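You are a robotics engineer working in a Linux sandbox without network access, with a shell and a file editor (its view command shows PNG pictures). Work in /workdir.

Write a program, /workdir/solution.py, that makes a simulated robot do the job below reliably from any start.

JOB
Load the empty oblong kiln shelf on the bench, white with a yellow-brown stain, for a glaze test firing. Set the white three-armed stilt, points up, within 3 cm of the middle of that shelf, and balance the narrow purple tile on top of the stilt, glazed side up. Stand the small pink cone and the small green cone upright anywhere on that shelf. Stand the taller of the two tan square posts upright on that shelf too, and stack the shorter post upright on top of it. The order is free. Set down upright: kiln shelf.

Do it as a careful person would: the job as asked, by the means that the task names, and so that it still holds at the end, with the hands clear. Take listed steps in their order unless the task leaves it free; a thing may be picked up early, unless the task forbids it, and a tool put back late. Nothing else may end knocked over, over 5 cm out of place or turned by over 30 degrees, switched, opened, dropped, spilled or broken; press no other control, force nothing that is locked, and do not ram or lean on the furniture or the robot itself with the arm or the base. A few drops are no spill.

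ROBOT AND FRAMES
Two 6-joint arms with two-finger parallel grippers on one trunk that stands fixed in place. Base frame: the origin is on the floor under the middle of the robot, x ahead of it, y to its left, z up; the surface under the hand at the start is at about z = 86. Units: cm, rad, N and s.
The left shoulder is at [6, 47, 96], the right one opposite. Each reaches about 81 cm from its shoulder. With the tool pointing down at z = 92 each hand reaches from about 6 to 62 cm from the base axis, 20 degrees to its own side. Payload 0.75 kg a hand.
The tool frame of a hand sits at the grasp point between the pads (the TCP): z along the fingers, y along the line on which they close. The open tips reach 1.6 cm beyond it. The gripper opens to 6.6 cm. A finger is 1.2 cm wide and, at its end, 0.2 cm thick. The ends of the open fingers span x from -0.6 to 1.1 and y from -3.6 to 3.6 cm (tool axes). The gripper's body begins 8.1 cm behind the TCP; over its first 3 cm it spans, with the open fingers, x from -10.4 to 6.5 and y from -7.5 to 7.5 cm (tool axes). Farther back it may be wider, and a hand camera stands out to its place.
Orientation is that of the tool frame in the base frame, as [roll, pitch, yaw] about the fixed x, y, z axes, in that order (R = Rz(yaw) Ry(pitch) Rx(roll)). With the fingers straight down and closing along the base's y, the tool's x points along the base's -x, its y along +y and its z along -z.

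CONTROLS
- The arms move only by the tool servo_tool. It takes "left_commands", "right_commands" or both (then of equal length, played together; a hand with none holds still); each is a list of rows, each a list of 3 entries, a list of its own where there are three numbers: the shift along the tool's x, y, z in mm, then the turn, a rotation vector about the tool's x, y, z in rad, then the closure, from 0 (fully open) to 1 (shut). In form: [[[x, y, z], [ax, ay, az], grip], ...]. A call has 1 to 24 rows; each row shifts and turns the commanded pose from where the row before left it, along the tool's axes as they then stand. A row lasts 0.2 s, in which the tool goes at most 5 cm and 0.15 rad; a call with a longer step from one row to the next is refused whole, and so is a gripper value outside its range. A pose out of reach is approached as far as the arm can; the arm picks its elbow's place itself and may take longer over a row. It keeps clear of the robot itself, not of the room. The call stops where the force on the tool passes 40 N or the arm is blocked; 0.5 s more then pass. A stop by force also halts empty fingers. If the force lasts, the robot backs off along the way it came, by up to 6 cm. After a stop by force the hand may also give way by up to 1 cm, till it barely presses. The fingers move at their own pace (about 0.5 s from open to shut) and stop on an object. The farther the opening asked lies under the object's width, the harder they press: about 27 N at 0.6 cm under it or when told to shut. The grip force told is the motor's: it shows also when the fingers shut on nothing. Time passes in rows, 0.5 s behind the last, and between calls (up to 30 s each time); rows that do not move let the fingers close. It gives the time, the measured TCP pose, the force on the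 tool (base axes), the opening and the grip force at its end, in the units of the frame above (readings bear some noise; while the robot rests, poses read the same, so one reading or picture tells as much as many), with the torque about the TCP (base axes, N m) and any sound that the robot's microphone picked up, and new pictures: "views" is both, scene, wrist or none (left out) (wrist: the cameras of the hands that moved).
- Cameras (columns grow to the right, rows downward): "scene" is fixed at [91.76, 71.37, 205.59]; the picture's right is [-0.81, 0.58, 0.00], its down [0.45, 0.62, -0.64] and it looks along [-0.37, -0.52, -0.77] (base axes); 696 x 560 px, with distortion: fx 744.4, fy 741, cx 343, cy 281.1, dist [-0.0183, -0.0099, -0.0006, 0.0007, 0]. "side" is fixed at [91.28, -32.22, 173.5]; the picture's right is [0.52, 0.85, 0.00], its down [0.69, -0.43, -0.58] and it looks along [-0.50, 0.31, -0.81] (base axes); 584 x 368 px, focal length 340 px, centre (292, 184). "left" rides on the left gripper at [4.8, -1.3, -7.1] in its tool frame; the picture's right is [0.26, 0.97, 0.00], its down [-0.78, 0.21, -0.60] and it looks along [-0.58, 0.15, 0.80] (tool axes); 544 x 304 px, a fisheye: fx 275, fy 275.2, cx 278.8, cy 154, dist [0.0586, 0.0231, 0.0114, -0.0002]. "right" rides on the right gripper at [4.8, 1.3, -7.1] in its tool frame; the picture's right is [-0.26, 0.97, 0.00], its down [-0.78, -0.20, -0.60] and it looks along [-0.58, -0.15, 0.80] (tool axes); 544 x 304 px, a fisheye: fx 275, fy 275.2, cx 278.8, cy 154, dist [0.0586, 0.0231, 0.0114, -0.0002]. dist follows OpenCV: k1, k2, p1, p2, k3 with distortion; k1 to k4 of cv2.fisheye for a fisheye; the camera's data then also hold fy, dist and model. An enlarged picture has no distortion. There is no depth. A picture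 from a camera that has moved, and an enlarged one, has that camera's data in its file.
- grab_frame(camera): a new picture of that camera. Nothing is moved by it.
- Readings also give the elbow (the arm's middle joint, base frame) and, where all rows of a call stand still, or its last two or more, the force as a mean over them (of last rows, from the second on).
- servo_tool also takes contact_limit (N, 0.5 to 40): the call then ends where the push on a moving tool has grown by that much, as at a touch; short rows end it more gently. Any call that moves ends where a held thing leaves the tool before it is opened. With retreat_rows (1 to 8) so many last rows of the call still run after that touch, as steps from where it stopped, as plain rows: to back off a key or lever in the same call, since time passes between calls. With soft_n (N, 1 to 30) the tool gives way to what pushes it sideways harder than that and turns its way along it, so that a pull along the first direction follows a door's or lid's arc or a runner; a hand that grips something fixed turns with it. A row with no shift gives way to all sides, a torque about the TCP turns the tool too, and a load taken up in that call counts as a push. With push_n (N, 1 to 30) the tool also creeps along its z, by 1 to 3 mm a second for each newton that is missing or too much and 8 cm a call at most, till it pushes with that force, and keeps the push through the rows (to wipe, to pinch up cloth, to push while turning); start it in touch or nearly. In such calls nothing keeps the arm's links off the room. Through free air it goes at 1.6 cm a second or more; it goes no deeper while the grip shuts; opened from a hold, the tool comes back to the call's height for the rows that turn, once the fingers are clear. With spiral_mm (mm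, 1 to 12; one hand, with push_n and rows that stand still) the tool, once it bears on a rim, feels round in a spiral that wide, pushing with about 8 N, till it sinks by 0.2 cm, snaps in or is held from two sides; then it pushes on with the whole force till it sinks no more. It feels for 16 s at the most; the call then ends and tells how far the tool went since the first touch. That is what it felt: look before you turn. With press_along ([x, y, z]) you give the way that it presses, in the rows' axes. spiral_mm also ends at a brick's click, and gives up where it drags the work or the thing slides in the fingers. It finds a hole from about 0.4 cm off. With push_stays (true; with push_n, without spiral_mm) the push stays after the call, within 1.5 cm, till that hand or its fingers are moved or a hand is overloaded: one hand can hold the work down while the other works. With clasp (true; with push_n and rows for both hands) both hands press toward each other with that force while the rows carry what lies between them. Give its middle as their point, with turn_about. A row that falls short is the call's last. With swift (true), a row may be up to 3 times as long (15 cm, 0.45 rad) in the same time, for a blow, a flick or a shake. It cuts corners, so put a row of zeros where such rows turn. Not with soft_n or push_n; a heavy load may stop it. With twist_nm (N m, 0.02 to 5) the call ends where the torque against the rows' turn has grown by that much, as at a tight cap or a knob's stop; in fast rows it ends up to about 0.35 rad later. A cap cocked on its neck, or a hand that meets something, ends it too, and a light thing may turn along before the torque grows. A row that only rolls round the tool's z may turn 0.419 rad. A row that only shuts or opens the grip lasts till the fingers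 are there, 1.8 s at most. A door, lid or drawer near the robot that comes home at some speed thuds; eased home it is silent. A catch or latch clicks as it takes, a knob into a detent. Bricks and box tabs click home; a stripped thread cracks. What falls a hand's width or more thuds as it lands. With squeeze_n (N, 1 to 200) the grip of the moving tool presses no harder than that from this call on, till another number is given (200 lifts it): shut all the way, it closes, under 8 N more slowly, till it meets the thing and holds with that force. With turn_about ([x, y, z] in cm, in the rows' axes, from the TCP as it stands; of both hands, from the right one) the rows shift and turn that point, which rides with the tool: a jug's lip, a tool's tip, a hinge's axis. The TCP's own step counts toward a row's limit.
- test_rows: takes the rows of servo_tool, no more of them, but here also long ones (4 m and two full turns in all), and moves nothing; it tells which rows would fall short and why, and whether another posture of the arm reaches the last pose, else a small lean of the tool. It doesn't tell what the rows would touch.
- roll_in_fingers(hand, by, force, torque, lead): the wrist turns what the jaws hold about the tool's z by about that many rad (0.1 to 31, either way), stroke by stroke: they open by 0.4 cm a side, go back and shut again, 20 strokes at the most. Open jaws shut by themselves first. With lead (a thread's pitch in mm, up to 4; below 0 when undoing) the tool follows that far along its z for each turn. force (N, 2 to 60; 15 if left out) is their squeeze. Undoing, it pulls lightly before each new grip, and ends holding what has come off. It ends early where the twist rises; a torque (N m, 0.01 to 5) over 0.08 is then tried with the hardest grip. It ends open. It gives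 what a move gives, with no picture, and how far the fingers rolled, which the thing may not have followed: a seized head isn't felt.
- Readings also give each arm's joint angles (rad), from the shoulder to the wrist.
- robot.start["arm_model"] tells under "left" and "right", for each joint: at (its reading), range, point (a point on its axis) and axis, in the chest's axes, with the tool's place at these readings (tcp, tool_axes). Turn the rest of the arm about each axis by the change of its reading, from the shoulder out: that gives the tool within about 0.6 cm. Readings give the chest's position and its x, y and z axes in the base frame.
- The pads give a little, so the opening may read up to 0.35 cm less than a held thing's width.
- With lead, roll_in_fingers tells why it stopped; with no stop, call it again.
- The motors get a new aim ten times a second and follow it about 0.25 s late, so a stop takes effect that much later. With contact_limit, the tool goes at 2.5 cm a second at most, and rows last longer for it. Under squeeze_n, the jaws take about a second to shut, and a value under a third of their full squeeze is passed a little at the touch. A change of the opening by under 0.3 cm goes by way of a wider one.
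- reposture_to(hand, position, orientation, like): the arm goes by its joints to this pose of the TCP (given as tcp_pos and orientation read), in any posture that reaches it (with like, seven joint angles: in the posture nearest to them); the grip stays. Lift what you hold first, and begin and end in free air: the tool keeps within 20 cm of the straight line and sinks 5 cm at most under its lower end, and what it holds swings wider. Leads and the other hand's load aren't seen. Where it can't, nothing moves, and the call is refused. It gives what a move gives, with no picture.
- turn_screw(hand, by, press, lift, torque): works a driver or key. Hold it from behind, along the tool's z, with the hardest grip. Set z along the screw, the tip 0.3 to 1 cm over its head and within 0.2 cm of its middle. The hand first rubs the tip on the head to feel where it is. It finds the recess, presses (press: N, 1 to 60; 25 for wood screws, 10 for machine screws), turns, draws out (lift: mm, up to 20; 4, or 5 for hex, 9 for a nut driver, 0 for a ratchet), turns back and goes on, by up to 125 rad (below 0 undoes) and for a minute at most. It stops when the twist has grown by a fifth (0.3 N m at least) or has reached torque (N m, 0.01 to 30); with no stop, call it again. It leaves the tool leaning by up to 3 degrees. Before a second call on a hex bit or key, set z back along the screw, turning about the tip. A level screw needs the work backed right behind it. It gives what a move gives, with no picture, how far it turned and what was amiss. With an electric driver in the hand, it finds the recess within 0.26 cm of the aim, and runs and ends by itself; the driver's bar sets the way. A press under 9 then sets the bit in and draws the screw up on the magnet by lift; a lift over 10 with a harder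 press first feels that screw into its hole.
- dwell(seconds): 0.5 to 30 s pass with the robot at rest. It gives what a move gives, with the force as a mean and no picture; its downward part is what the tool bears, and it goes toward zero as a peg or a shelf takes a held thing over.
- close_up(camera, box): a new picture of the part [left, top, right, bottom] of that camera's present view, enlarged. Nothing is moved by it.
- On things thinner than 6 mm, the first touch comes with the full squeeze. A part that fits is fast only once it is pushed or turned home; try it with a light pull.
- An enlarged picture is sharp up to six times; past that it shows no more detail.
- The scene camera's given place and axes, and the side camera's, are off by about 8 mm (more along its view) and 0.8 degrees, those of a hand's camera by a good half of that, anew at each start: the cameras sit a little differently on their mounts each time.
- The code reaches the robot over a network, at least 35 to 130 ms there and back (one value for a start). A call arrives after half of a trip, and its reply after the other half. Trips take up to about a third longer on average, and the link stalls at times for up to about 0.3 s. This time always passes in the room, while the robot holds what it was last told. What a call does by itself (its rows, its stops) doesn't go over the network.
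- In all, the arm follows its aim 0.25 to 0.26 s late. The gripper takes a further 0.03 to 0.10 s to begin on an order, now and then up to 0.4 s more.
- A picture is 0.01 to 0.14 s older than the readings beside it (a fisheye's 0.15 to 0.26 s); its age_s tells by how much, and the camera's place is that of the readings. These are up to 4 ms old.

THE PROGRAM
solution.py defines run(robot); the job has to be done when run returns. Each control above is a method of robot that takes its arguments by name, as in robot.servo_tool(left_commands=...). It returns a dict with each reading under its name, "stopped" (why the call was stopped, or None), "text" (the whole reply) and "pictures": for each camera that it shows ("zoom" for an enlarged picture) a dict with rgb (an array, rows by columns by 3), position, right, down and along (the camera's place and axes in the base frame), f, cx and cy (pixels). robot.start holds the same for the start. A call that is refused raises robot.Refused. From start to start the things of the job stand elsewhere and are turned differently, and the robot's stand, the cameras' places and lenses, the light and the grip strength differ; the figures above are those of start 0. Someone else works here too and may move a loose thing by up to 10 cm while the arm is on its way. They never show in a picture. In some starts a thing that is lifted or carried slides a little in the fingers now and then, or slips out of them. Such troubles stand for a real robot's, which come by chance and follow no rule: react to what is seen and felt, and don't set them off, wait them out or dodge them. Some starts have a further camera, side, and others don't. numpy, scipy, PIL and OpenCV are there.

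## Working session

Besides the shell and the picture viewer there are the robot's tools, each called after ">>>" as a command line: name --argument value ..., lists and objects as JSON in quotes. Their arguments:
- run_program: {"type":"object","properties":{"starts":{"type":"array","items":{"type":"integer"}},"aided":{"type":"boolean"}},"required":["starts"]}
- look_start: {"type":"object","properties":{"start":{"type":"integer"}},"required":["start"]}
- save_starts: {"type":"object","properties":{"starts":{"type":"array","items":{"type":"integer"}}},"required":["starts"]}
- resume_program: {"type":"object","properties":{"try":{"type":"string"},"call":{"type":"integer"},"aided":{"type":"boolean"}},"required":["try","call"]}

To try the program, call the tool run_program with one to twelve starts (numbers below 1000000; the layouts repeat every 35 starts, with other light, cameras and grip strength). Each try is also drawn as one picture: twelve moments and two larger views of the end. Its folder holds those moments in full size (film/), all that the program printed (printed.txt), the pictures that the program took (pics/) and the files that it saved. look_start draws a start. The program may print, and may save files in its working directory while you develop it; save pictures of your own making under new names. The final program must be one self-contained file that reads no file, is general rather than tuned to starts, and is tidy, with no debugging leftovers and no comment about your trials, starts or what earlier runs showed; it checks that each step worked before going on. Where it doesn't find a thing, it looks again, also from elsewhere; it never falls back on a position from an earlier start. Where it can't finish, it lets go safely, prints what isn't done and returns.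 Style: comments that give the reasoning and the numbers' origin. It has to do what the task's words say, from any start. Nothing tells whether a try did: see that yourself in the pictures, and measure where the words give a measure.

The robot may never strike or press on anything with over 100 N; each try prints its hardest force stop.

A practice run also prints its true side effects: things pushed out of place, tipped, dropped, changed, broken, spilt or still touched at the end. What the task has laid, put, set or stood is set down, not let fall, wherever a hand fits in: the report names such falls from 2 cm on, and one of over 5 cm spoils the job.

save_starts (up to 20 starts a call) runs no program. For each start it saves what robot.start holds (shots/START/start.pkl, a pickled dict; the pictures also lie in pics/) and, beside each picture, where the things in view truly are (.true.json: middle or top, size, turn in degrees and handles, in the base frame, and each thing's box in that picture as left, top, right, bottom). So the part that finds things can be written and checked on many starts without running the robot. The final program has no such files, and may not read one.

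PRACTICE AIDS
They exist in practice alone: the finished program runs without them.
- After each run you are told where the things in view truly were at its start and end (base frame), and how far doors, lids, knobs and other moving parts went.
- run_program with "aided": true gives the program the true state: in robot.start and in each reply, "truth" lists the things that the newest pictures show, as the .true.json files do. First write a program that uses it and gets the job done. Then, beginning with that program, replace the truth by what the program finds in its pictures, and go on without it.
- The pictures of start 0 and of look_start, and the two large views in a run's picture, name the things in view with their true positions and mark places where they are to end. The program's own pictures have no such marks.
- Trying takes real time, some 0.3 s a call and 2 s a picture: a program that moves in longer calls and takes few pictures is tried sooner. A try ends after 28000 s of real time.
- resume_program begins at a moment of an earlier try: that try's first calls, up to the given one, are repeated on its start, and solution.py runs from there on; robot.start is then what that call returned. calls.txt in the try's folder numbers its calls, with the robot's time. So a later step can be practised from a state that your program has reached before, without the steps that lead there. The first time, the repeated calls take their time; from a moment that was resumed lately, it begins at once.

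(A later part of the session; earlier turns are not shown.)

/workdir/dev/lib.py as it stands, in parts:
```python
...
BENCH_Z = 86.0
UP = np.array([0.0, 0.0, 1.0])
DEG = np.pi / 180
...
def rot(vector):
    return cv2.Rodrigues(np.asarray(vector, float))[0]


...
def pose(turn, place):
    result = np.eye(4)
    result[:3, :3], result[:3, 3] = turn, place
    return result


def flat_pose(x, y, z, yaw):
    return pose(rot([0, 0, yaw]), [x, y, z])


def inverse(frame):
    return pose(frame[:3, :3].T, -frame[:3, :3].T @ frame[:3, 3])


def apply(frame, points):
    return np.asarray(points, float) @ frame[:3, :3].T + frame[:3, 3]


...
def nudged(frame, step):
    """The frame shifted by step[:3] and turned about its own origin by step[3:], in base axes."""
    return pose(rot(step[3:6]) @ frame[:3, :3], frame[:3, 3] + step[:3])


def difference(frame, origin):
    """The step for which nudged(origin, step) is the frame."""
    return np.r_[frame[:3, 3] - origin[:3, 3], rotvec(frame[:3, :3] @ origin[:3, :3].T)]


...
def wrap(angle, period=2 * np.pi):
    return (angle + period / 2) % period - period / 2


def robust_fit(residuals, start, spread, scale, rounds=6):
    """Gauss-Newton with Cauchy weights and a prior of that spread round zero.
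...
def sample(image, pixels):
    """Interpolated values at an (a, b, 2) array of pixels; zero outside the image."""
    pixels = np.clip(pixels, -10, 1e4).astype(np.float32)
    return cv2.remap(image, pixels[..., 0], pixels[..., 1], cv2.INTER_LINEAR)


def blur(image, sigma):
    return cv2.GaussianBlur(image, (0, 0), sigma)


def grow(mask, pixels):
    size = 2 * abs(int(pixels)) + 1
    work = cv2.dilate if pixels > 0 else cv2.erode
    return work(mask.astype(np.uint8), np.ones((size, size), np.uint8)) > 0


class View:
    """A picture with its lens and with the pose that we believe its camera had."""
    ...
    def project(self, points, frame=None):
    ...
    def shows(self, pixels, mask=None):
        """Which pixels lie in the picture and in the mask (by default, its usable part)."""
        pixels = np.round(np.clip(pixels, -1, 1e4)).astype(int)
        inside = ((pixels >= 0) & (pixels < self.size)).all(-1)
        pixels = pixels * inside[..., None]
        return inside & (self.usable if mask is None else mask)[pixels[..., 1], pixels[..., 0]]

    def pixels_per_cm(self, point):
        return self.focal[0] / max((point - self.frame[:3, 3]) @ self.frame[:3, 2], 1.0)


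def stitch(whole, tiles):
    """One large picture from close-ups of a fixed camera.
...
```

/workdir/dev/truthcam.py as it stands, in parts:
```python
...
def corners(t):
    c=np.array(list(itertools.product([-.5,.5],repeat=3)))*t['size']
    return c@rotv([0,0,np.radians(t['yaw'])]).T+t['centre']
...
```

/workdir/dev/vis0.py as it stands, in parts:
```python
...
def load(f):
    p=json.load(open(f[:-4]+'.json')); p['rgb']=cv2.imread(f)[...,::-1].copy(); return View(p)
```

View /workdir/dev/v.png

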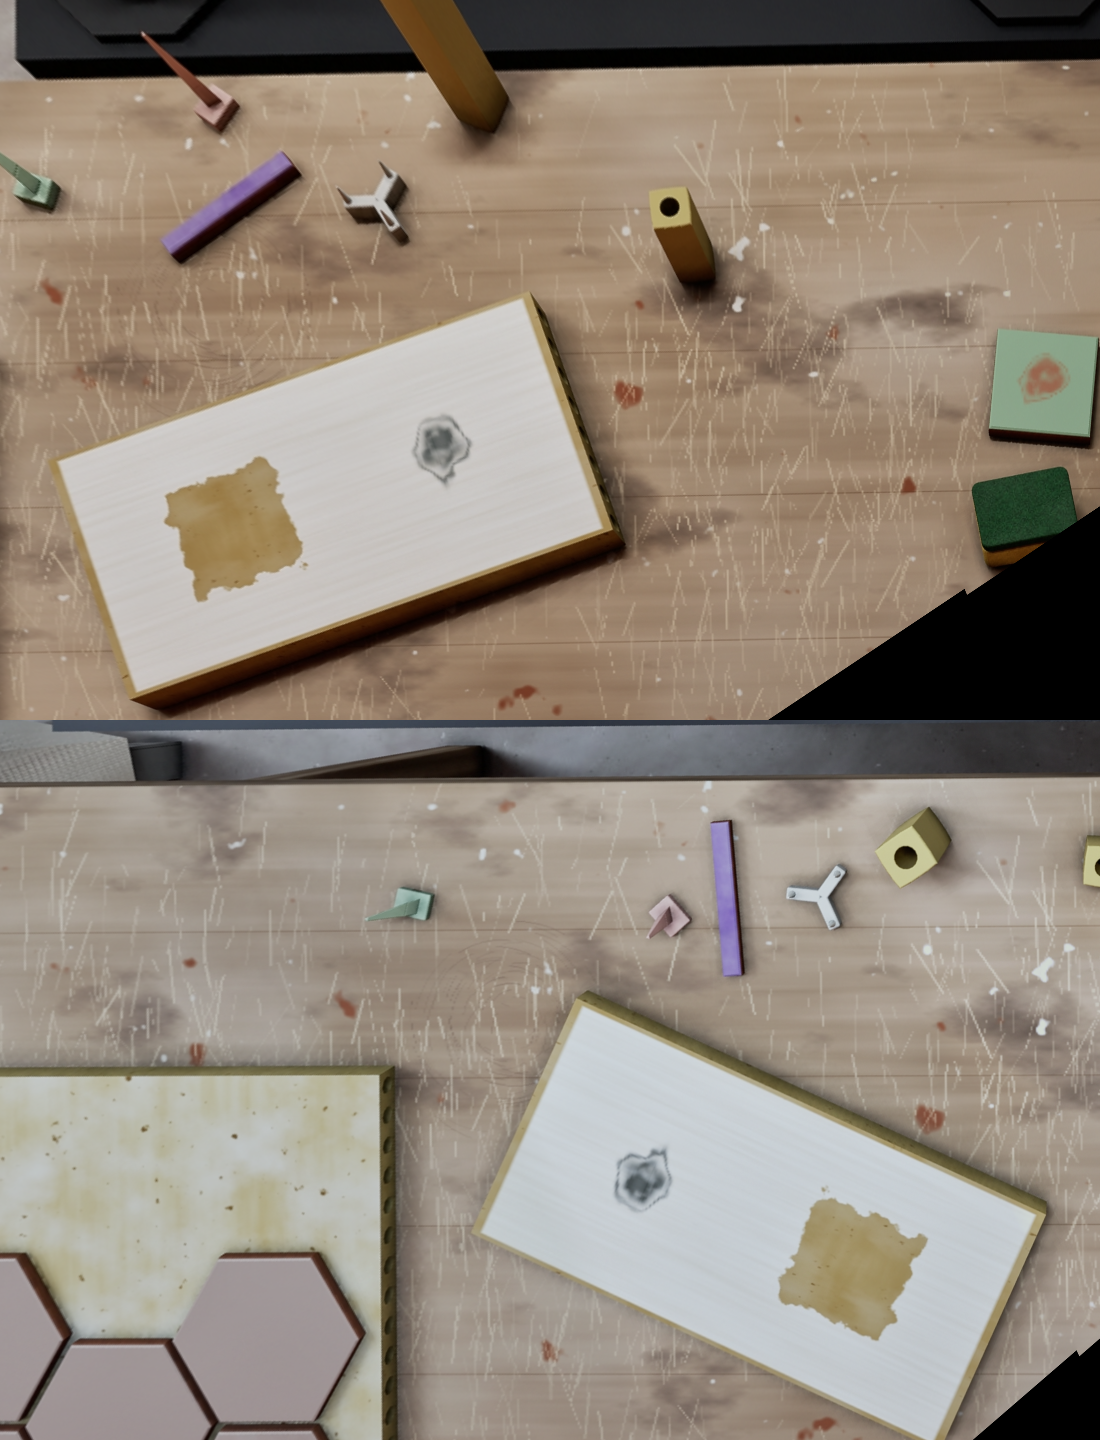

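```bash
cd /workdir; cat > dev/p2_shapes.py <<'E'
# ---------------------------------------------------------------------------
# The things' shapes, measured in close-ups. Origin: middle of the foot, z up.
# ---------------------------------------------------------------------------

def box(x0, x1, y0, y1, z0, z1):
    return np.array(list(itertools.product((x0, x1), (y0, y1), (z0, z1))), float)


def ring(radius, z, corners=8, x=0.0):
    angles = np.arange(corners) * 2 * np.pi / corners
    return np.c_[x + radius * np.cos(angles), radius * np.sin(angles), np.full(corners, z)]


class Shape:
    """Convex parts, and points along their edges and along marks on their faces."""

    def __init__(self, parts, marks=(), spacing=0.25, symmetry=1, outline=True):
        self.parts, self.symmetry = [np.array(part, float) for part in parts], symmetry
        self.corners = np.vstack(self.parts)
        self.height = self.corners[:, 2].max()
        self.middle = np.array([0, 0, self.height / 2])
        self.radius = np.linalg.norm(self.corners - self.middle, axis=1).max()
        self.planes, edges = [], []
        for index, part in enumerate(self.parts):
            hull = ConvexHull(part)
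            self.planes.append(np.unique(hull.equations.round(4), axis=0))
            for face, others in enumerate(hull.neighbors if outline else []):
                for k, other in enumerate(others):
                    normals = hull.equations[[face, other], :3]
                    if other > face and normals[0] @ normals[1] < 0.9999:
                        edges.append((*part[np.delete(hull.simplices[face], k)], *normals, index))
        for loop, normal in marks:
            edges += [(a, b, normal, normal, 0) for a, b in zip(loop, np.roll(loop, -1, 0))]
        rows = []
        for a, b, first, second, index in edges:
            length = np.linalg.norm(b - a)
            count = int(round(length / spacing))
            rows += [np.r_[a + (b - a) * (i + 0.5) / count, (b - a) / length, first, second, index]
                     for i in range(count)]
        rows = np.array(rows)
        self.points, self.tangents, self.first, self.second = np.split(rows[:, :12], 4, 1)
        self.owner = rows[:, 12].astype(int)
        # A blunt edge shows only where it is part of the outline.
        creases = (self.first * self.second).sum(1)
        self.blunt = (creases > 0.65) & (creases < 0.99995)

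    def hides(self, eye, points, owner=None):
        """Which points a part other than their own covers, all in the shape's frame."""
        hidden = np.zeros(len(points), bool)
        for index, planes in enumerate(self.planes):
            near = points @ planes[:, :3].T + planes[:, 3] - 0.01
            slope = (eye - points) @ planes[:, :3].T
            cut = -near / np.where(np.abs(slope) < 1e-9, 1e-9, slope)
            enter = np.where(slope < 0, cut, 0).max(1).clip(0)
            leave = np.where(slope >= 0, cut, 1).min(1).clip(None, 1)
            hidden |= (enter < leave) & (True if owner is None else owner != index)
        return hidden

    def visible(self, eye):
        first = ((eye - self.points) * self.first).sum(1) > 0
        second = ((eye - self.points) * self.second).sum(1) > 0
        seen = np.where(self.blunt, first ^ second, first | second)
        if len(self.parts) > 1:
            seen[seen] = ~self.hides(eye, self.points[seen], self.owner[seen])
        return seen


def post_shape(width, height, bore):
    # The flanks bulge: the corners stand in by 8 % of the half width.
    half = width / 2
    section = [(half * 0.92 * x, half * 0.92 * y) for x in (-1, 1) for y in (-1, 1)]
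    section += [(half, 0), (-half, 0), (0, half), (0, -half)]
    return Shape([[(x, y, z) for x, y in section for z in (0, height)]],
                 [(ring(bore, height, 16), UP), (ring(bore, 0, 16), -UP)], 0.35, 4)


ARM_TOP, PIN_RADIUS, ARM_LENGTH, ARM_WIDTH = 1.1, 2.8, 3.4, 1.2
STILT_PARTS = [box(0, ARM_LENGTH - 0.04, -0.57, 0.57, 0, ARM_TOP - 0.03),
               np.vstack([ring(0.4, ARM_TOP, x=PIN_RADIUS), ring(0.08, 2.38, x=PIN_RADIUS)])]
CONE_SHAPE = Shape([box(-1.67, 1.67, -1.27, 1.27, 0, 0.68),
                    [(0.6, 0, 0.7), (-0.7, 0.83, 0.7), (-0.7, -0.83, 0.7),
                     (0.73, 0, 6.2), (0.44, 0.18, 6.2), (0.44, -0.18, 6.2)]])
SHAPES = {
    "stilt": Shape([part @ rot([0, 0, k * 120 * DEG]).T for k in range(3) for part in STILT_PARTS],
                   symmetry=3),
    "tile": Shape([box(-7.6, 7.6, -0.94, 0.94, 0, 0.98)], spacing=0.3, symmetry=2),
    "pink cone": CONE_SHAPE,
    "green cone": CONE_SHAPE,
    "tall post": post_shape(4.2, 10.2, 1.0),
    "short post": post_shape(3.8, 5.1, 0.9),
}

# The shelf is 50 x 25 x 2.2. Its white coat ends short of the tan rim, and that border is the
# sharpest line on it.
SHELF_HALF, SHELF_HEIGHT = np.array([25.0, 12.5]), 2.2
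COAT_HALF = np.array([24.4, 11.9])
SHELF_Z = BENCH_Z + SHELF_HEIGHT
SHAPES["shelf"] = Shape(
    [box(-SHELF_HALF[0], SHELF_HALF[0], -SHELF_HALF[1], SHELF_HALF[1], 0, SHELF_HEIGHT)],
    [(np.array([[*(COAT_HALF * signs), SHELF_HEIGHT] for signs in ((1, 1), (-1, 1), (-1, -1), (1, -1))]), UP)],
    spacing=0.6, symmetry=2, outline=False)


def silhouette(view, shape, frame, mask=None):
    """The pixels that the shape covers in that pose, drawn into the mask if one is given."""
    mask = np.zeros(view.usable.shape, np.uint8) if mask is None else mask
    for part in shape.parts:
        points = apply(frame, part)
        depth = (points - view.frame[:3, 3]) @ view.frame[:3, 2]
        if (depth < 1).all():
            continue
        # Corners behind the camera give way to the points where their edges leave its view.
        front, back = points[depth >= 1], points[depth < 1]
        share = (depth[depth >= 1, None] - 1) / (depth[depth >= 1, None] - depth[None, depth < 1])
        cuts = front[:, None] + share[..., None] * (back[None] - front[:, None])
        pixels = view.project(np.vstack([front, cuts.reshape(-1, 3)])).clip(-3e4, 3e4)
        cv2.fillConvexPoly(mask, cv2.convexHull((pixels * 8).astype(np.int32)), 1, shift=3)
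    return mask


def edge_matches(view, shape, frame, reach, others=(), whiteness=False):
    """Looks across the shape's visible edges, `reach` pixels each way, for the sharpest step.

    Gives the edge points (shape's frame), their normals and matches in the picture, and the steps'
    heights. With `whiteness`, only a fall from white to yellow on the way outward counts.
    """
    eye = view.frame[:3, 3]
    seen = shape.visible(apply(inverse(frame), eye))
    local, tangents = shape.points[seen], shape.tangents[seen]
    points = apply(frame, local)
    pixels = view.project(points)
    along = view.project(points + 0.05 * tangents @ frame[:3, :3].T) - pixels
    along /= np.linalg.norm(along, axis=1, keepdims=True) + 1e-9
    normals = along[:, ::-1] * [-1, 1]
    keep = (points - eye) @ view.frame[:3, 2] > 2
    for side in (-1, 0, 1):
        keep &= view.shows(pixels + side * (reach + 2) * normals)
    for other_shape, other_frame in others:
        back = inverse(other_frame)
        keep &= ~other_shape.hides(apply(back, eye), apply(back, points))
    local, pixels, along, normals = local[keep], pixels[keep], along[keep], normals[keep]
    if not len(local):
        return local, normals, pixels, np.zeros(0)
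    steps = np.arange(-int(reach) - 2, int(reach) + 3)
    line = pixels[:, None] + steps[None, :, None] * normals[:, None]
    profile = np.log(sum(sample(view.rgb, line + t * along[:, None]) for t in (-1.5, 0, 1.5)) / 3 + 25)
    change = profile[:, 2:] - profile[:, :-2]
    if whiteness:
        strength = (change[..., 0] - change[..., 2]).clip(0)
    else:
        # A change of hue marks an outline more surely than one of brightness, as shadows have too.
        mean = change.mean(-1, keepdims=True)
        strength = np.sqrt(mean[..., 0] ** 2 + 3 * ((change - mean) ** 2).sum(-1))
    nearness = np.exp(-0.5 * (steps[2:-2] / (0.8 * reach)) ** 2)
    peaks = (strength[:, 1:-1] >= strength[:, 2:]) & (strength[:, 1:-1] >= strength[:, :-2])
    best = (np.sqrt(strength[:, 1:-1]) * peaks * nearness).argmax(1) + 1
    rows = np.arange(len(best))
    before, peak, after = (strength[rows, best + k] for k in (-1, 0, 1))
    offset = steps[best + 1] + (0.5 * (after - before) / (2 * peak - before - after + 1e-6)).clip(-0.5, 0.5)
    return local, normals, pixels + offset[:, None] * normals, peak * peaks[rows, best - 1]


def edge_misses(view, matches, frame, camera=None):
    """How far, in pixels, the edges in that pose lie from their matches."""
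    local, normals, matched, _ = matches
    return ((view.project(apply(frame, local), camera) - matched) * normals).sum(1)


def strong(matches, least=0.05):
    keep = matches[3] > least
    return tuple(part[keep] for part in matches)


E
cat > dev/p3_shelf.py <<'E'
# ---------------------------------------------------------------------------
# Finding the shelf
# ---------------------------------------------------------------------------

def plane_grid(x0, x1, y0, y1, z, step):
    """Points of a level plane; rows run along y and columns along x."""
    x, y = np.meshgrid(np.arange(x0, x1, step), np.arange(y0, y1, step))
    return np.stack([x, y, np.full_like(x, z)], -1)


def tones(rgb):
    """Brightness, redness and yellowness as log ratios, which light and exposure only shift."""
    red, green, blue = np.moveaxis(np.log(rgb + 8), -1, 0)
    return np.stack([(red + green + blue) / 3, red - green, green - blue], -1)


def wood_tone(view):
    """The bench's tone in this picture: the median over the strip in front of the shelves."""
    pixels = view.project(plane_grid(26, 50, -60, 60, BENCH_Z, 0.7))
    values = tones(sample(view.rgb, pixels)[view.shows(pixels)])
    return np.median(values[values[:, 0] > np.percentile(values[:, 0], 75) - 0.7], 0)


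def find_shelf(view):
    """The pose of the oblong white patch that is as large as the shelf's coat, or None."""
    step = 0.5
    grid = plane_grid(25, 105, -75, 75, SHELF_Z, step)
    pixels = view.project(grid)
    tone = tones(sample(view.rgb, pixels)) - wood_tone(view)
    # Against the wood, the coat is brighter by about 0.37, less red by 0.13, less yellow by 0.16.
    known = view.shows(pixels) & (tone[..., 0] > -0.8)
    white = known & (tone[..., 0] > 0.08) & (tone[..., 1] < -0.05) & (tone[..., 2] < -0.06)
    votes = np.where(white, 1, np.where(known, -0.5, 0)).astype(np.float32)
    span = np.arange(-29, 29.1, step)
    offsets = np.stack(np.meshgrid(span, span), -1)
    best = (-np.inf,)
    for yaw in np.arange(0, 180, 3) * DEG:
        outside = (np.abs(offsets @ rot([0, 0, yaw])[:2, :2]) - COAT_HALF).max(-1)
        # White inside and none in a band round it, which rules out the larger cream shelf.
        stencil = np.where(outside < 0, 1, np.where(outside < 2.5, -1.5, 0)).astype(np.float32)
        score = cv2.filter2D(votes, -1, stencil, borderType=cv2.BORDER_CONSTANT)
        at = np.unravel_index(score.argmax(), score.shape)
        best = max(best, (score[at] / (stencil > 0).sum(), *grid[at][:2], yaw))
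    return flat_pose(best[1], best[2], BENCH_Z, best[3]) if best[0] > 0.45 else None


def fit_shelf(view, frame, others=(), level=False):
    """Fits the coat's border. Gives the shelf's pose and the share of the border that fits.

    With `level`, the camera's height and tilt are set too: the oblong's known size fixes them far
    better than the 0.8 cm and 0.8 degrees to which they are given.
    """
    shape, given, scale = SHAPES["shelf"], view.frame, view.pixels_per_cm(frame[:3, 3])
    spread = [5, 5, 0.2] + ([1.2, 0.02, 0.02] if level else [1e-5] * 3)

    def poses(x):
        # The camera turns about the shelf, so that levelling leaves the shelf where it is.
        pivot = pose(np.eye(3), frame[:3, 3])
        return (nudged(frame, np.array([x[0], x[1], 0, 0, 0, x[2]])),
                nudged(pivot, np.array([0, 0, x[3], x[4], x[5], 0])) @ inverse(pivot) @ given)

    x = np.zeros(6)
    for reach in (2.0, 1.0, 0.4, 0.25):
        matches = edge_matches(view, shape, poses(x)[0], max(reach * scale, 3), others, whiteness=True)
        found = strong(matches, 0.04)
        if len(found[0]) < 20:
            view.frame = given
            return frame, 0.0
        x, _ = robust_fit(lambda p: edge_misses(view, found, *poses(p)), x, spread,
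                          max(0.15 * reach * scale, 0.4))
        view.frame = poses(x)[1]
    close = np.abs(edge_misses(view, found, poses(x)[0])) < max(0.15 * scale, 1.0)
    return poses(x)[0], close.sum() / len(matches[0])


E
cat dev/p[0-9]_*.py > dev/lib.py; cat > dev/devu.py <<'E'
import sys; sys.path.insert(0,'/workdir/dev')
from lib import *
import pickle,time,json,glob
np.set_printoptions(precision=2,suppress=True,linewidth=170)
NAMES={'kiln stilt':'stilt','liner tile':'tile','firing cone':'pink cone','guard cone':'green cone','kiln post':'tall post','short kiln post':'short post'}
def truth_poses(things):
    o={}
    for t in things:
        if t['name']=='half kiln shelf' and 'top' in t: o['shelf']=flat_pose(*t['top'][:2],86,t['yaw']*DEG)
        if t['name'] in NAMES:
            F=flat_pose(*t['centre'][:2],t['foot_top_z'][0],t['yaw']*DEG)
            if t['name']=='kiln stilt': F=F@flat_pose(-0.59,0,0,0)
            o[NAMES[t['name']]]=F
    return o
def shot(s):
    d=pickle.load(open(f'/workdir/shots/{s}/start.pkl','rb')); tt=[]
    for f in glob.glob(f'/workdir/shots/{s}/pics/*.true.json'): tt+=json.load(open(f))['things']
    return d,truth_poses(tt)
def draw(view,shape,frame,im,col=(0,255,0)):
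    p=view.project(apply(frame,shape.points[shape.visible(apply(inverse(frame),view.frame[:3,3]))]))
    for q in p.clip(-1e4,1e4): cv2.circle(im,(int(q[0]*8),int(q[1]*8)),6,col,-1,cv2.LINE_AA,3)
def u8(v): return np.ascontiguousarray(v.rgb.clip(0,255).astype(np.uint8))
def save(im,f='/workdir/dev/v.png'): cv2.imwrite(f,im[...,::-1])
def sheet(ims,n):
    ims=list(ims)+[np.zeros_like(ims[0])]*(-len(ims)%n)
    return np.vstack([np.hstack(ims[i:i+n]) for i in range(0,len(ims),n)])
E
cat > dev/an5.py <<'E'
from devu import *
E=[]
for s in range(35):
    d,tr=shot(s)
    for cam in ('scene','side'):
        v=View(d['pictures'][cam]); g=v.frame.copy(); F=find_shelf(v)
        if F is None: print(s,cam,'none'); continue
        F2,q=fit_shelf(v,F,level=True)
        e=difference(F2,tr['shelf']); c=difference(v.frame,g)
        E.append(np.r_[e[:2],wrap(e[5],np.pi)/DEG,c[2],c[3:5]/DEG,q, c[3:]@g[:3,0]/DEG,c[:3]@g[:3,2]])
        if q<.9 or np.abs(e[:2]).max()>3.5: print(s,cam,E[-1])
E=np.array(E); print(E.mean(0),E.std(0))
# rim profile
for s in (20,31,7,29):
    D=pickle.load(open(f'runs/006_start{s}/log.pkl','rb')); T=[View(p) for p in D['tiles']['scene']]; v=stitch(T[0],T[1:])
    pickle.dump(v,open(f'dev/st{s}.pkl','wb'))
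    F,q=fit_shelf(v,find_shelf(v),level=True); r=[]
    for ax in (0,1):
        for sg in (1,-1):
            t=np.arange(-.6,1.3,.02); u=np.linspace(-.8,.8,60)*COAT_HALF[1-ax]
            P=np.zeros((60,len(t),3)); P[...,ax]=sg*(COAT_HALF[ax]+t); P[...,1-ax]=u[:,None]; P[...,2]=2.2
            pr=tones(sample(v.rgb,v.project(apply(F,P)))).mean(0); g=np.linalg.norm(np.gradient(pr,axis=0),axis=1)
            r.append((round(t[g[:42].argmax()],2),round(t[45+g[45:].argmax()],2)))
    print(s,q,[tuple(map(float,a)) for a in r])
E
python3 dev/an5.py
```

```text
1 scene [ 0.22 -0.08 -0.34  2.15  1.15 -4.04  0.9  -3.31  1.41]
2 scene [ 0.3   3.55 -0.03 -4.24 -1.12  0.38  0.96  1.15  1.52]
3 scene [-1.66 -0.23  0.19  4.03  1.29 -4.17  0.86 -4.37  1.5 ]
4 scene [ 1.53 -0.66  0.23  1.88  1.34 -6.83  0.87 -5.81  3.16]
5 side [ 1.3   3.99 -0.76 -4.36 -1.92 -0.79  1.    0.79  1.67]
12 scene [-0.22 -1.34  0.06 -4.35  3.99 -1.63  0.88  2.37  1.78]
14 scene [ 0.56  0.43 -0.08 -2.35  2.66 -2.96  0.89 -1.25  2.95]
24 scene [-0.22  0.36 -2.23 -1.97 -4.38 -4.38  0.86 -0.36  1.88]
26 scene [ 2.48  0.46  0.18 -5.69  3.66  0.18  0.84  1.88  3.16]
26 side [-0.11  3.85  0.31 -5.23 -1.62 -1.42  0.99  1.11  2.6 ]
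29 scene [ 0.48  0.52  0.73  1.53  0.1  -3.52  0.89 -3.38  2.11]
32 scene [ 0.54  0.3  -0.54  2.47 -2.74 -6.28  0.86 -5.87  3.36]
[ 0.6   0.43 -0.11 -1.83  0.19 -1.61  0.96 -0.42  1.76] [0.97 1.73 0.94 3.09 2.19 2.09 0.04 2.17 0.99]
20 0.9917355371900827 [(0.0, 0.66), (-0.04, 0.8), (0.0, 0.42), (0.02, 1.02)]
31 0.9834710743801653 [(0.0, 0.84), (-0.06, 0.86), (0.0, 0.42), (-0.02, 0.4)]
7 0.9793388429752066 [(0.02, 0.36), (0.0, 0.84), (0.02, 0.42), (0.02, 0.34)]
29 0.8760330578512396 [(-0.22, 0.3), (0.02, 0.82), (0.0, 0.4), (0.0, 0.9)]
```

```bash
cd /workdir; sed -i 's/COAT_HALF = np.array(\[24.4, 11.9\])/COAT_HALF = np.array([24.2, 12.1])/' dev/p2_shapes.py; cat dev/p[0-9]_*.py > dev/lib.py; python3 dev/an5.py
```

```text
[ 0.52  0.33 -0.09 -1.    0.13 -0.77  0.99 -0.23  0.97] [0.9  1.22 0.63 1.5  1.08 0.83 0.02 0.93 0.57]
20 0.9917355371900827 [(0.02, 0.66), (0.0, 0.8), (0.0, 0.44), (0.02, 1.02)]
31 1.0 [(0.02, 0.84), (0.0, 0.82), (-0.02, 0.42), (-0.02, 0.42)]
7 0.9793388429752066 [(0.04, 0.38), (0.0, 0.82), (0.0, 0.44), (0.04, 0.32)]
29 0.9752066115702479 [(-0.08, 0.82), (0.02, 0.82), (0.0, 0.42), (0.0, 0.9)]
```

```bash
cd /workdir; cat > dev/an6.py <<'E'
from devu import *
for s in (20,31,7,29,11,21):
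    D=pickle.load(open(f'runs/006_start{s}/log.pkl','rb')); T=[View(p) for p in D['tiles']['scene']]; v=stitch(T[0],T[1:])
    pickle.dump(v,open(f'dev/st{s}.pkl','wb'))
    for w in (T[0],v):
        g=w.frame.copy(); F,q=fit_shelf(w,find_shelf(w),level=True); c=difference(w.frame,g)
        print(s,F[:2,3],'cam',c[:3],c[3:]/DEG,'along',round(c[:3]@g[:3,2],2),round(q,2))
    P=np.zeros((1,1,3))
    F0=F
    ims=[]
    for sx,sy in ((1,1),(-1,1),(-1,-1),(1,-1)):
        g=plane_grid(-2,2,-2,2,2.2,.02)+[sx*24.2,sy*12.1,0]
        ims.append(sample(v.rgb,v.project(apply(F,g))).astype(np.uint8)); ims[-1][100,::4]=0; ims[-1][::4,100]=0
    if s in(31,29): globals().setdefault('A',[]).extend(ims)
save(sheet(A,4))
E
python3 dev/an6.py
```

```text
20 [ 69.67 -23.73] cam [ 0.57  0.23 -1.3 ] [-0.18  0.44  0.  ] along 0.13 0.99
20 [ 69.64 -23.81] cam [ 0.65  0.17 -1.26] [-0.13  0.5  -0.  ] along 0.08 0.99
31 [66.21 16.8 ] cam [ 1.78  1.29 -0.51] [-0.76  1.04  0.  ] along 0.28 1.0
31 [66.39 16.72] cam [ 0.62  1.38 -1.1 ] [-0.81  0.36  0.  ] along 0.57 1.0
7 [ 65.5  -12.38] cam [ 0.43  0.03 -0.63] [-0.02  0.26  0.  ] along 0.54 0.96
7 [ 65.39 -11.96] cam [ 0.76  0.7  -1.52] [-0.43  0.47  0.  ] along 0.87 0.98
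29 [71.38  7.  ] cam [-1.45  0.02 -0.56] [-0.02 -1.11 -0.  ] along 1.4 1.0
29 [71.31  7.01] cam [-1.51  0.22 -0.39] [-0.17 -1.16 -0.  ] along 1.35 0.98
11 [ 71.05 -11.21] cam [ 0.85 -2.4  -2.15] [1.6  0.56 0.  ] along 0.18 0.98
11 [ 70.86 -11.05] cam [-0.39  1.01  1.52] [-0.66 -0.25  0.  ] along -0.54 0.99
21 [63.91 22.67] cam [-2.13  1.11  1.09] [-0.89 -1.71 -0.  ] along 1.18 1.0
21 [63.87 22.69] cam [-1.94  1.13  1.01] [-0.91 -1.56 -0.  ] along 1.09 1.0
```

View /workdir/dev/v.png

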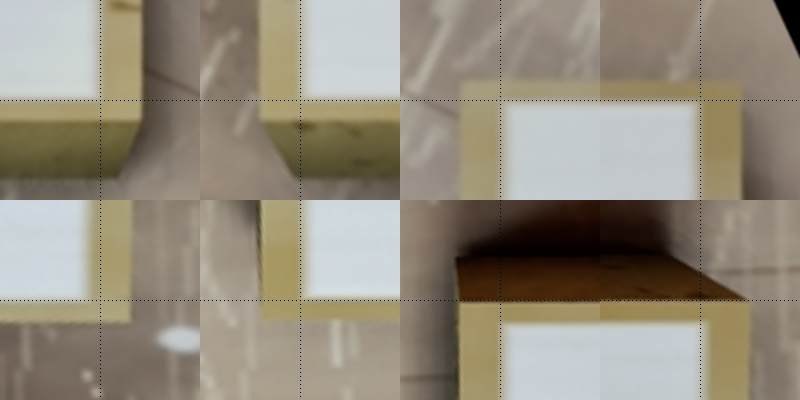

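```bash
cd /workdir; python3 - <<'E'
import re
p='dev/p2_shapes.py'; s=open(p).read()
old=s[s.index("    profile = np.log(sum("):s.index("        mean = change.mean(")]
new='''    profile = sum(sample(view.rgb, line + t * along[:, None]) for t in (-1.5, 0, 1.5)) / 3
    if whiteness:
        # The rim has about half the coat's blue; what is darker still must not count again.
        blue = (profile[..., 2] / (profile[..., 2].max(1, keepdims=True) + 10)).clip(0.5)
        strength = (blue[:, :-2] - blue[:, 2:]).clip(0)
    else:
        # A change of hue marks an outline more surely than one of brightness, as shadows have too.
        change = np.log((profile[:, 2:] + 25) / (profile[:, :-2] + 25))
'''
s=s.replace(old,new).replace("[24.2, 12.1]","[24.17, 12.08]").replace("only a fall from white to yellow on","only a fall from white on")
open(p,'w').write(s)
E
cat dev/p[0-9]_*.py > dev/lib.py; python3 dev/an6.py; python3 dev/an5.py | head -n -4
```

```text
20 [ 68.56 -25.57] cam [ 0.66  0.24 -0.  ] [-0.18  0.51 -0.  ] along -0.59 1.0
20 [ 68.52 -25.63] cam [0.76 0.13 0.07] [-0.1   0.58  0.  ] along -0.65 1.0
31 [66.42 16.7 ] cam [ 0.93  1.47 -0.86] [-0.86  0.55  0.  ] along 0.37 1.0
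31 [66.4  16.72] cam [ 0.44  1.43 -1.21] [-0.85  0.26  0.  ] along 0.61 1.0
7 [ 66.21 -13.88] cam [0.63 0.72 0.08] [-0.45  0.39  0.  ] along -0.41 1.0
7 [ 66.21 -13.86] cam [0.73 0.72 0.12] [-0.44  0.45 -0.  ] along -0.43 1.0
29 [70.93  7.09] cam [ 0.3   0.69 -0.95] [-0.53  0.23 -0.  ] along 0.59 1.0
29 [71.    7.04] cam [ 0.44  0.68 -1.14] [-0.53  0.34  0.  ] along 0.62 1.0
11 [ 70.69 -10.41] cam [ 0.55 -0.81  0.33] [0.54 0.36 0.  ] along -0.86 1.0
11 [ 70.68 -10.37] cam [ 0.46 -0.7   0.51] [ 0.46  0.31 -0.  ] along -0.92 1.0
21 [63.61 22.83] cam [-0.63  0.84 -0.1 ] [-0.69 -0.51 -0.  ] along 0.7 1.0
21 [63.65 22.79] cam [-0.51  0.89 -0.22] [-0.72 -0.41 -0.  ] along 0.69 1.0
[ 0.09  0.2  -0.06 -0.1  -0.    0.02  1.    0.07  0.02] [0.89 0.92 0.49 0.63 0.43 0.34 0.01 0.36 0.49]
```

```bash
cd /workdir; cat > dev/p4_map.py <<'E'
# ---------------------------------------------------------------------------
# Where a hand's camera truly is: its picture is matched with a map of the bench's scratches and
# the shelf's stains, drawn from the scene camera
# ---------------------------------------------------------------------------

MAP_STEP = 0.1      # cm a cell: about the width of a scratch


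def relief(view, points, usable):
    """The fine markings at the points of a plane, evened in contrast, and where they are known."""
    pixels = view.project(points)
    known = view.shows(pixels, usable) & ((points - view.frame[:3, 3]) @ view.frame[:3, 2] > 2)
    # Scratches and stains stand out most in blue.
    level = np.log(0.3 * view.rgb[..., 1] + 0.7 * view.rgb[..., 2] + 15)
    cell = np.linalg.norm(np.gradient(pixels, axis=0), axis=-1)
    values = np.where(cell > 1.7, sample(blur(level, 1.0), pixels), sample(level, pixels))
    weight = known.astype(np.float32)

    def mean(image, sigma):
        return blur(image * weight, sigma) / (blur(weight, sigma) + 1e-4)

    fine = mean(values, 0.8) - mean(values, 4.0)
    return fine / np.sqrt(mean(fine ** 2, 8.0) + 0.006 ** 2) * weight, known


class PlaneMap:
    """The markings of one level surface, in that surface's own frame."""

    def __init__(self, view, frame, extent, z, usable):
        self.points = plane_grid(*extent, z, MAP_STEP).astype(np.float32)
        self.marks, self.known = relief(view, apply(frame, self.points), usable)

    def matches(self, view, frame, usable, reach, half=16):
        """Patches that the view and the map share, sought within `reach` cm.

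        Gives their places in the base frame, their pixels, and for each two weighted directions in
        the plane: a patch with one straight scratch tells nothing along it.
        """
        eye = apply(inverse(frame), view.frame[:3, 3])
        height = eye[2] - self.points[0, 0, 2]
        # Beyond three and a half times the camera's height the plane is seen too flat.
        limit = min(3.5 * height, 42)
        rough = self.points[::10, ::10]
        near = view.shows(view.project(apply(frame, rough)), usable) & self.known[::10, ::10]
        near &= np.linalg.norm(rough - eye, axis=-1) < limit
        if near.sum() < 8:
            return []
        rows, columns = np.nonzero(near)
        top, left = max(10 * rows.min() - 10, 0), max(10 * columns.min() - 10, 0)
        points = self.points[top:10 * rows.max() + 10, left:10 * columns.max() + 10]
        marks, known = relief(view, apply(frame, points), usable)
        known &= np.linalg.norm(points - eye, axis=-1) < limit
        share = cv2.blur(known.astype(np.float32), (2 * half + 1,) * 2, borderType=cv2.BORDER_CONSTANT)
        margin = int(reach / MAP_STEP) + 1
        padded = np.pad(self.marks, margin)
        stride = int(np.clip(np.sqrt(known.sum() / 220), 0.6 * half, 2 * half))
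        found = []
        for row in range(half, marks.shape[0] - half, stride):
            for column in range(half, marks.shape[1] - half, stride):
                if share[row, column] < 0.8:
                    continue
                patch = marks[row - half:row + half + 1, column - half:column + half + 1]
                r, c, size = top + row - half, left + column - half, 2 * (half + margin) + 1
                window = padded[r:r + size, c:c + size]
                if patch.std() < 0.5 or window.std() < 0.3:
                    continue
                score = cv2.matchTemplate(window, patch, cv2.TM_CCOEFF_NORMED)
                _, peak, _, (x, y) = cv2.minMaxLoc(score)
                if peak < 0.45 or not (0 < x < 2 * margin and 0 < y < 2 * margin):
                    continue
                s = score[y - 1:y + 2, x - 1:x + 2]
                cross = (s[0, 2] + s[2, 0] - s[0, 0] - s[2, 2]) / 4
                bend = np.array([[2 * peak - s[1, 0] - s[1, 2], cross], [cross, 2 * peak - s[0, 1] - s[2, 1]]])
                fine = np.linalg.solve(bend + 0.01 * np.eye(2), [s[1, 2] - s[1, 0], s[2, 1] - s[0, 1]]) / 2
                sharpness, axes = np.linalg.eigh(bend)
                place = points[row, column] + np.r_[np.array([x, y]) - margin + fine.clip(-1, 1), 0] * MAP_STEP
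                found.append((apply(frame, place), view.project(apply(frame, points[row, column])),
                              np.sqrt((sharpness / 0.15).clip(0.02, 1))[:, None] * axes.T @ frame[:2, :2].T))
        return found


def bare_wood(view):
    """Pixels whose surroundings have the wood's tone; other things' tops lie off its plane."""
    small = cv2.resize(view.rgb, None, fx=0.25, fy=0.25, interpolation=cv2.INTER_AREA)
    tone = tones(cv2.medianBlur(small, 5)) - wood_tone(view)
    wood = (np.abs(tone[..., 0]) < 0.7) & (np.abs(tone[..., 1] - 0.4 * tone[..., 2]) < 0.075 - 0.1 * tone[..., 0].clip(None, 0))
    return cv2.resize(grow(wood, -1).astype(np.uint8), tuple(view.size), interpolation=cv2.INTER_NEAREST) > 0


def patch_misses(view, found, camera):
    """How far, in cm on their plane, the patches' pixels point beside their places."""
    places, pixels, weights = found
    rays = np.c_[(pixels - view.centre) / view.focal, np.ones(len(pixels))] @ camera[:3, :3].T
    hits = camera[:3, 3] + rays * (places[:, 2:] - camera[2, 3]) / np.minimum(rays[:, 2:], -0.02)
    return np.einsum("nij,nj->ni", weights, (hits - places)[:, :2])


E
cat dev/p[0-9]_*.py > dev/lib.py; cat > dev/an7.py <<'E'
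from devu import *
s=int(sys.argv[1])
D=pickle.load(open(f'runs/006_start{s}/log.pkl','rb')); v=pickle.load(open(f'dev/st{s}.pkl','rb'))
F,q=fit_shelf(v,find_shelf(v),level=True)
wood=bare_wood(v)&v.usable&~grow(silhouette(v,SHAPES['shelf'],F),4)
M=PlaneMap(v,np.eye(4),(22,100,-80,80),86,wood)
ims=[(128+40*M.marks.T).clip(0,255).astype(np.uint8)]
for k in (0,5):
    w=View(D['log'][k]['pic']); us=(w.rgb.max(-1)>60)&~grow(silhouette(w,SHAPES['shelf'],F),4)
    m,kn=relief(w,M.points,grow(us,-3)); ims.append((128+40*m.T).clip(0,255).astype(np.uint8))
cv2.imwrite('dev/v.png',np.vstack([i[:600,200:1500] for i in ims[:2]]))
E
python3 dev/an7.py 29
```

```text
(no output)
```

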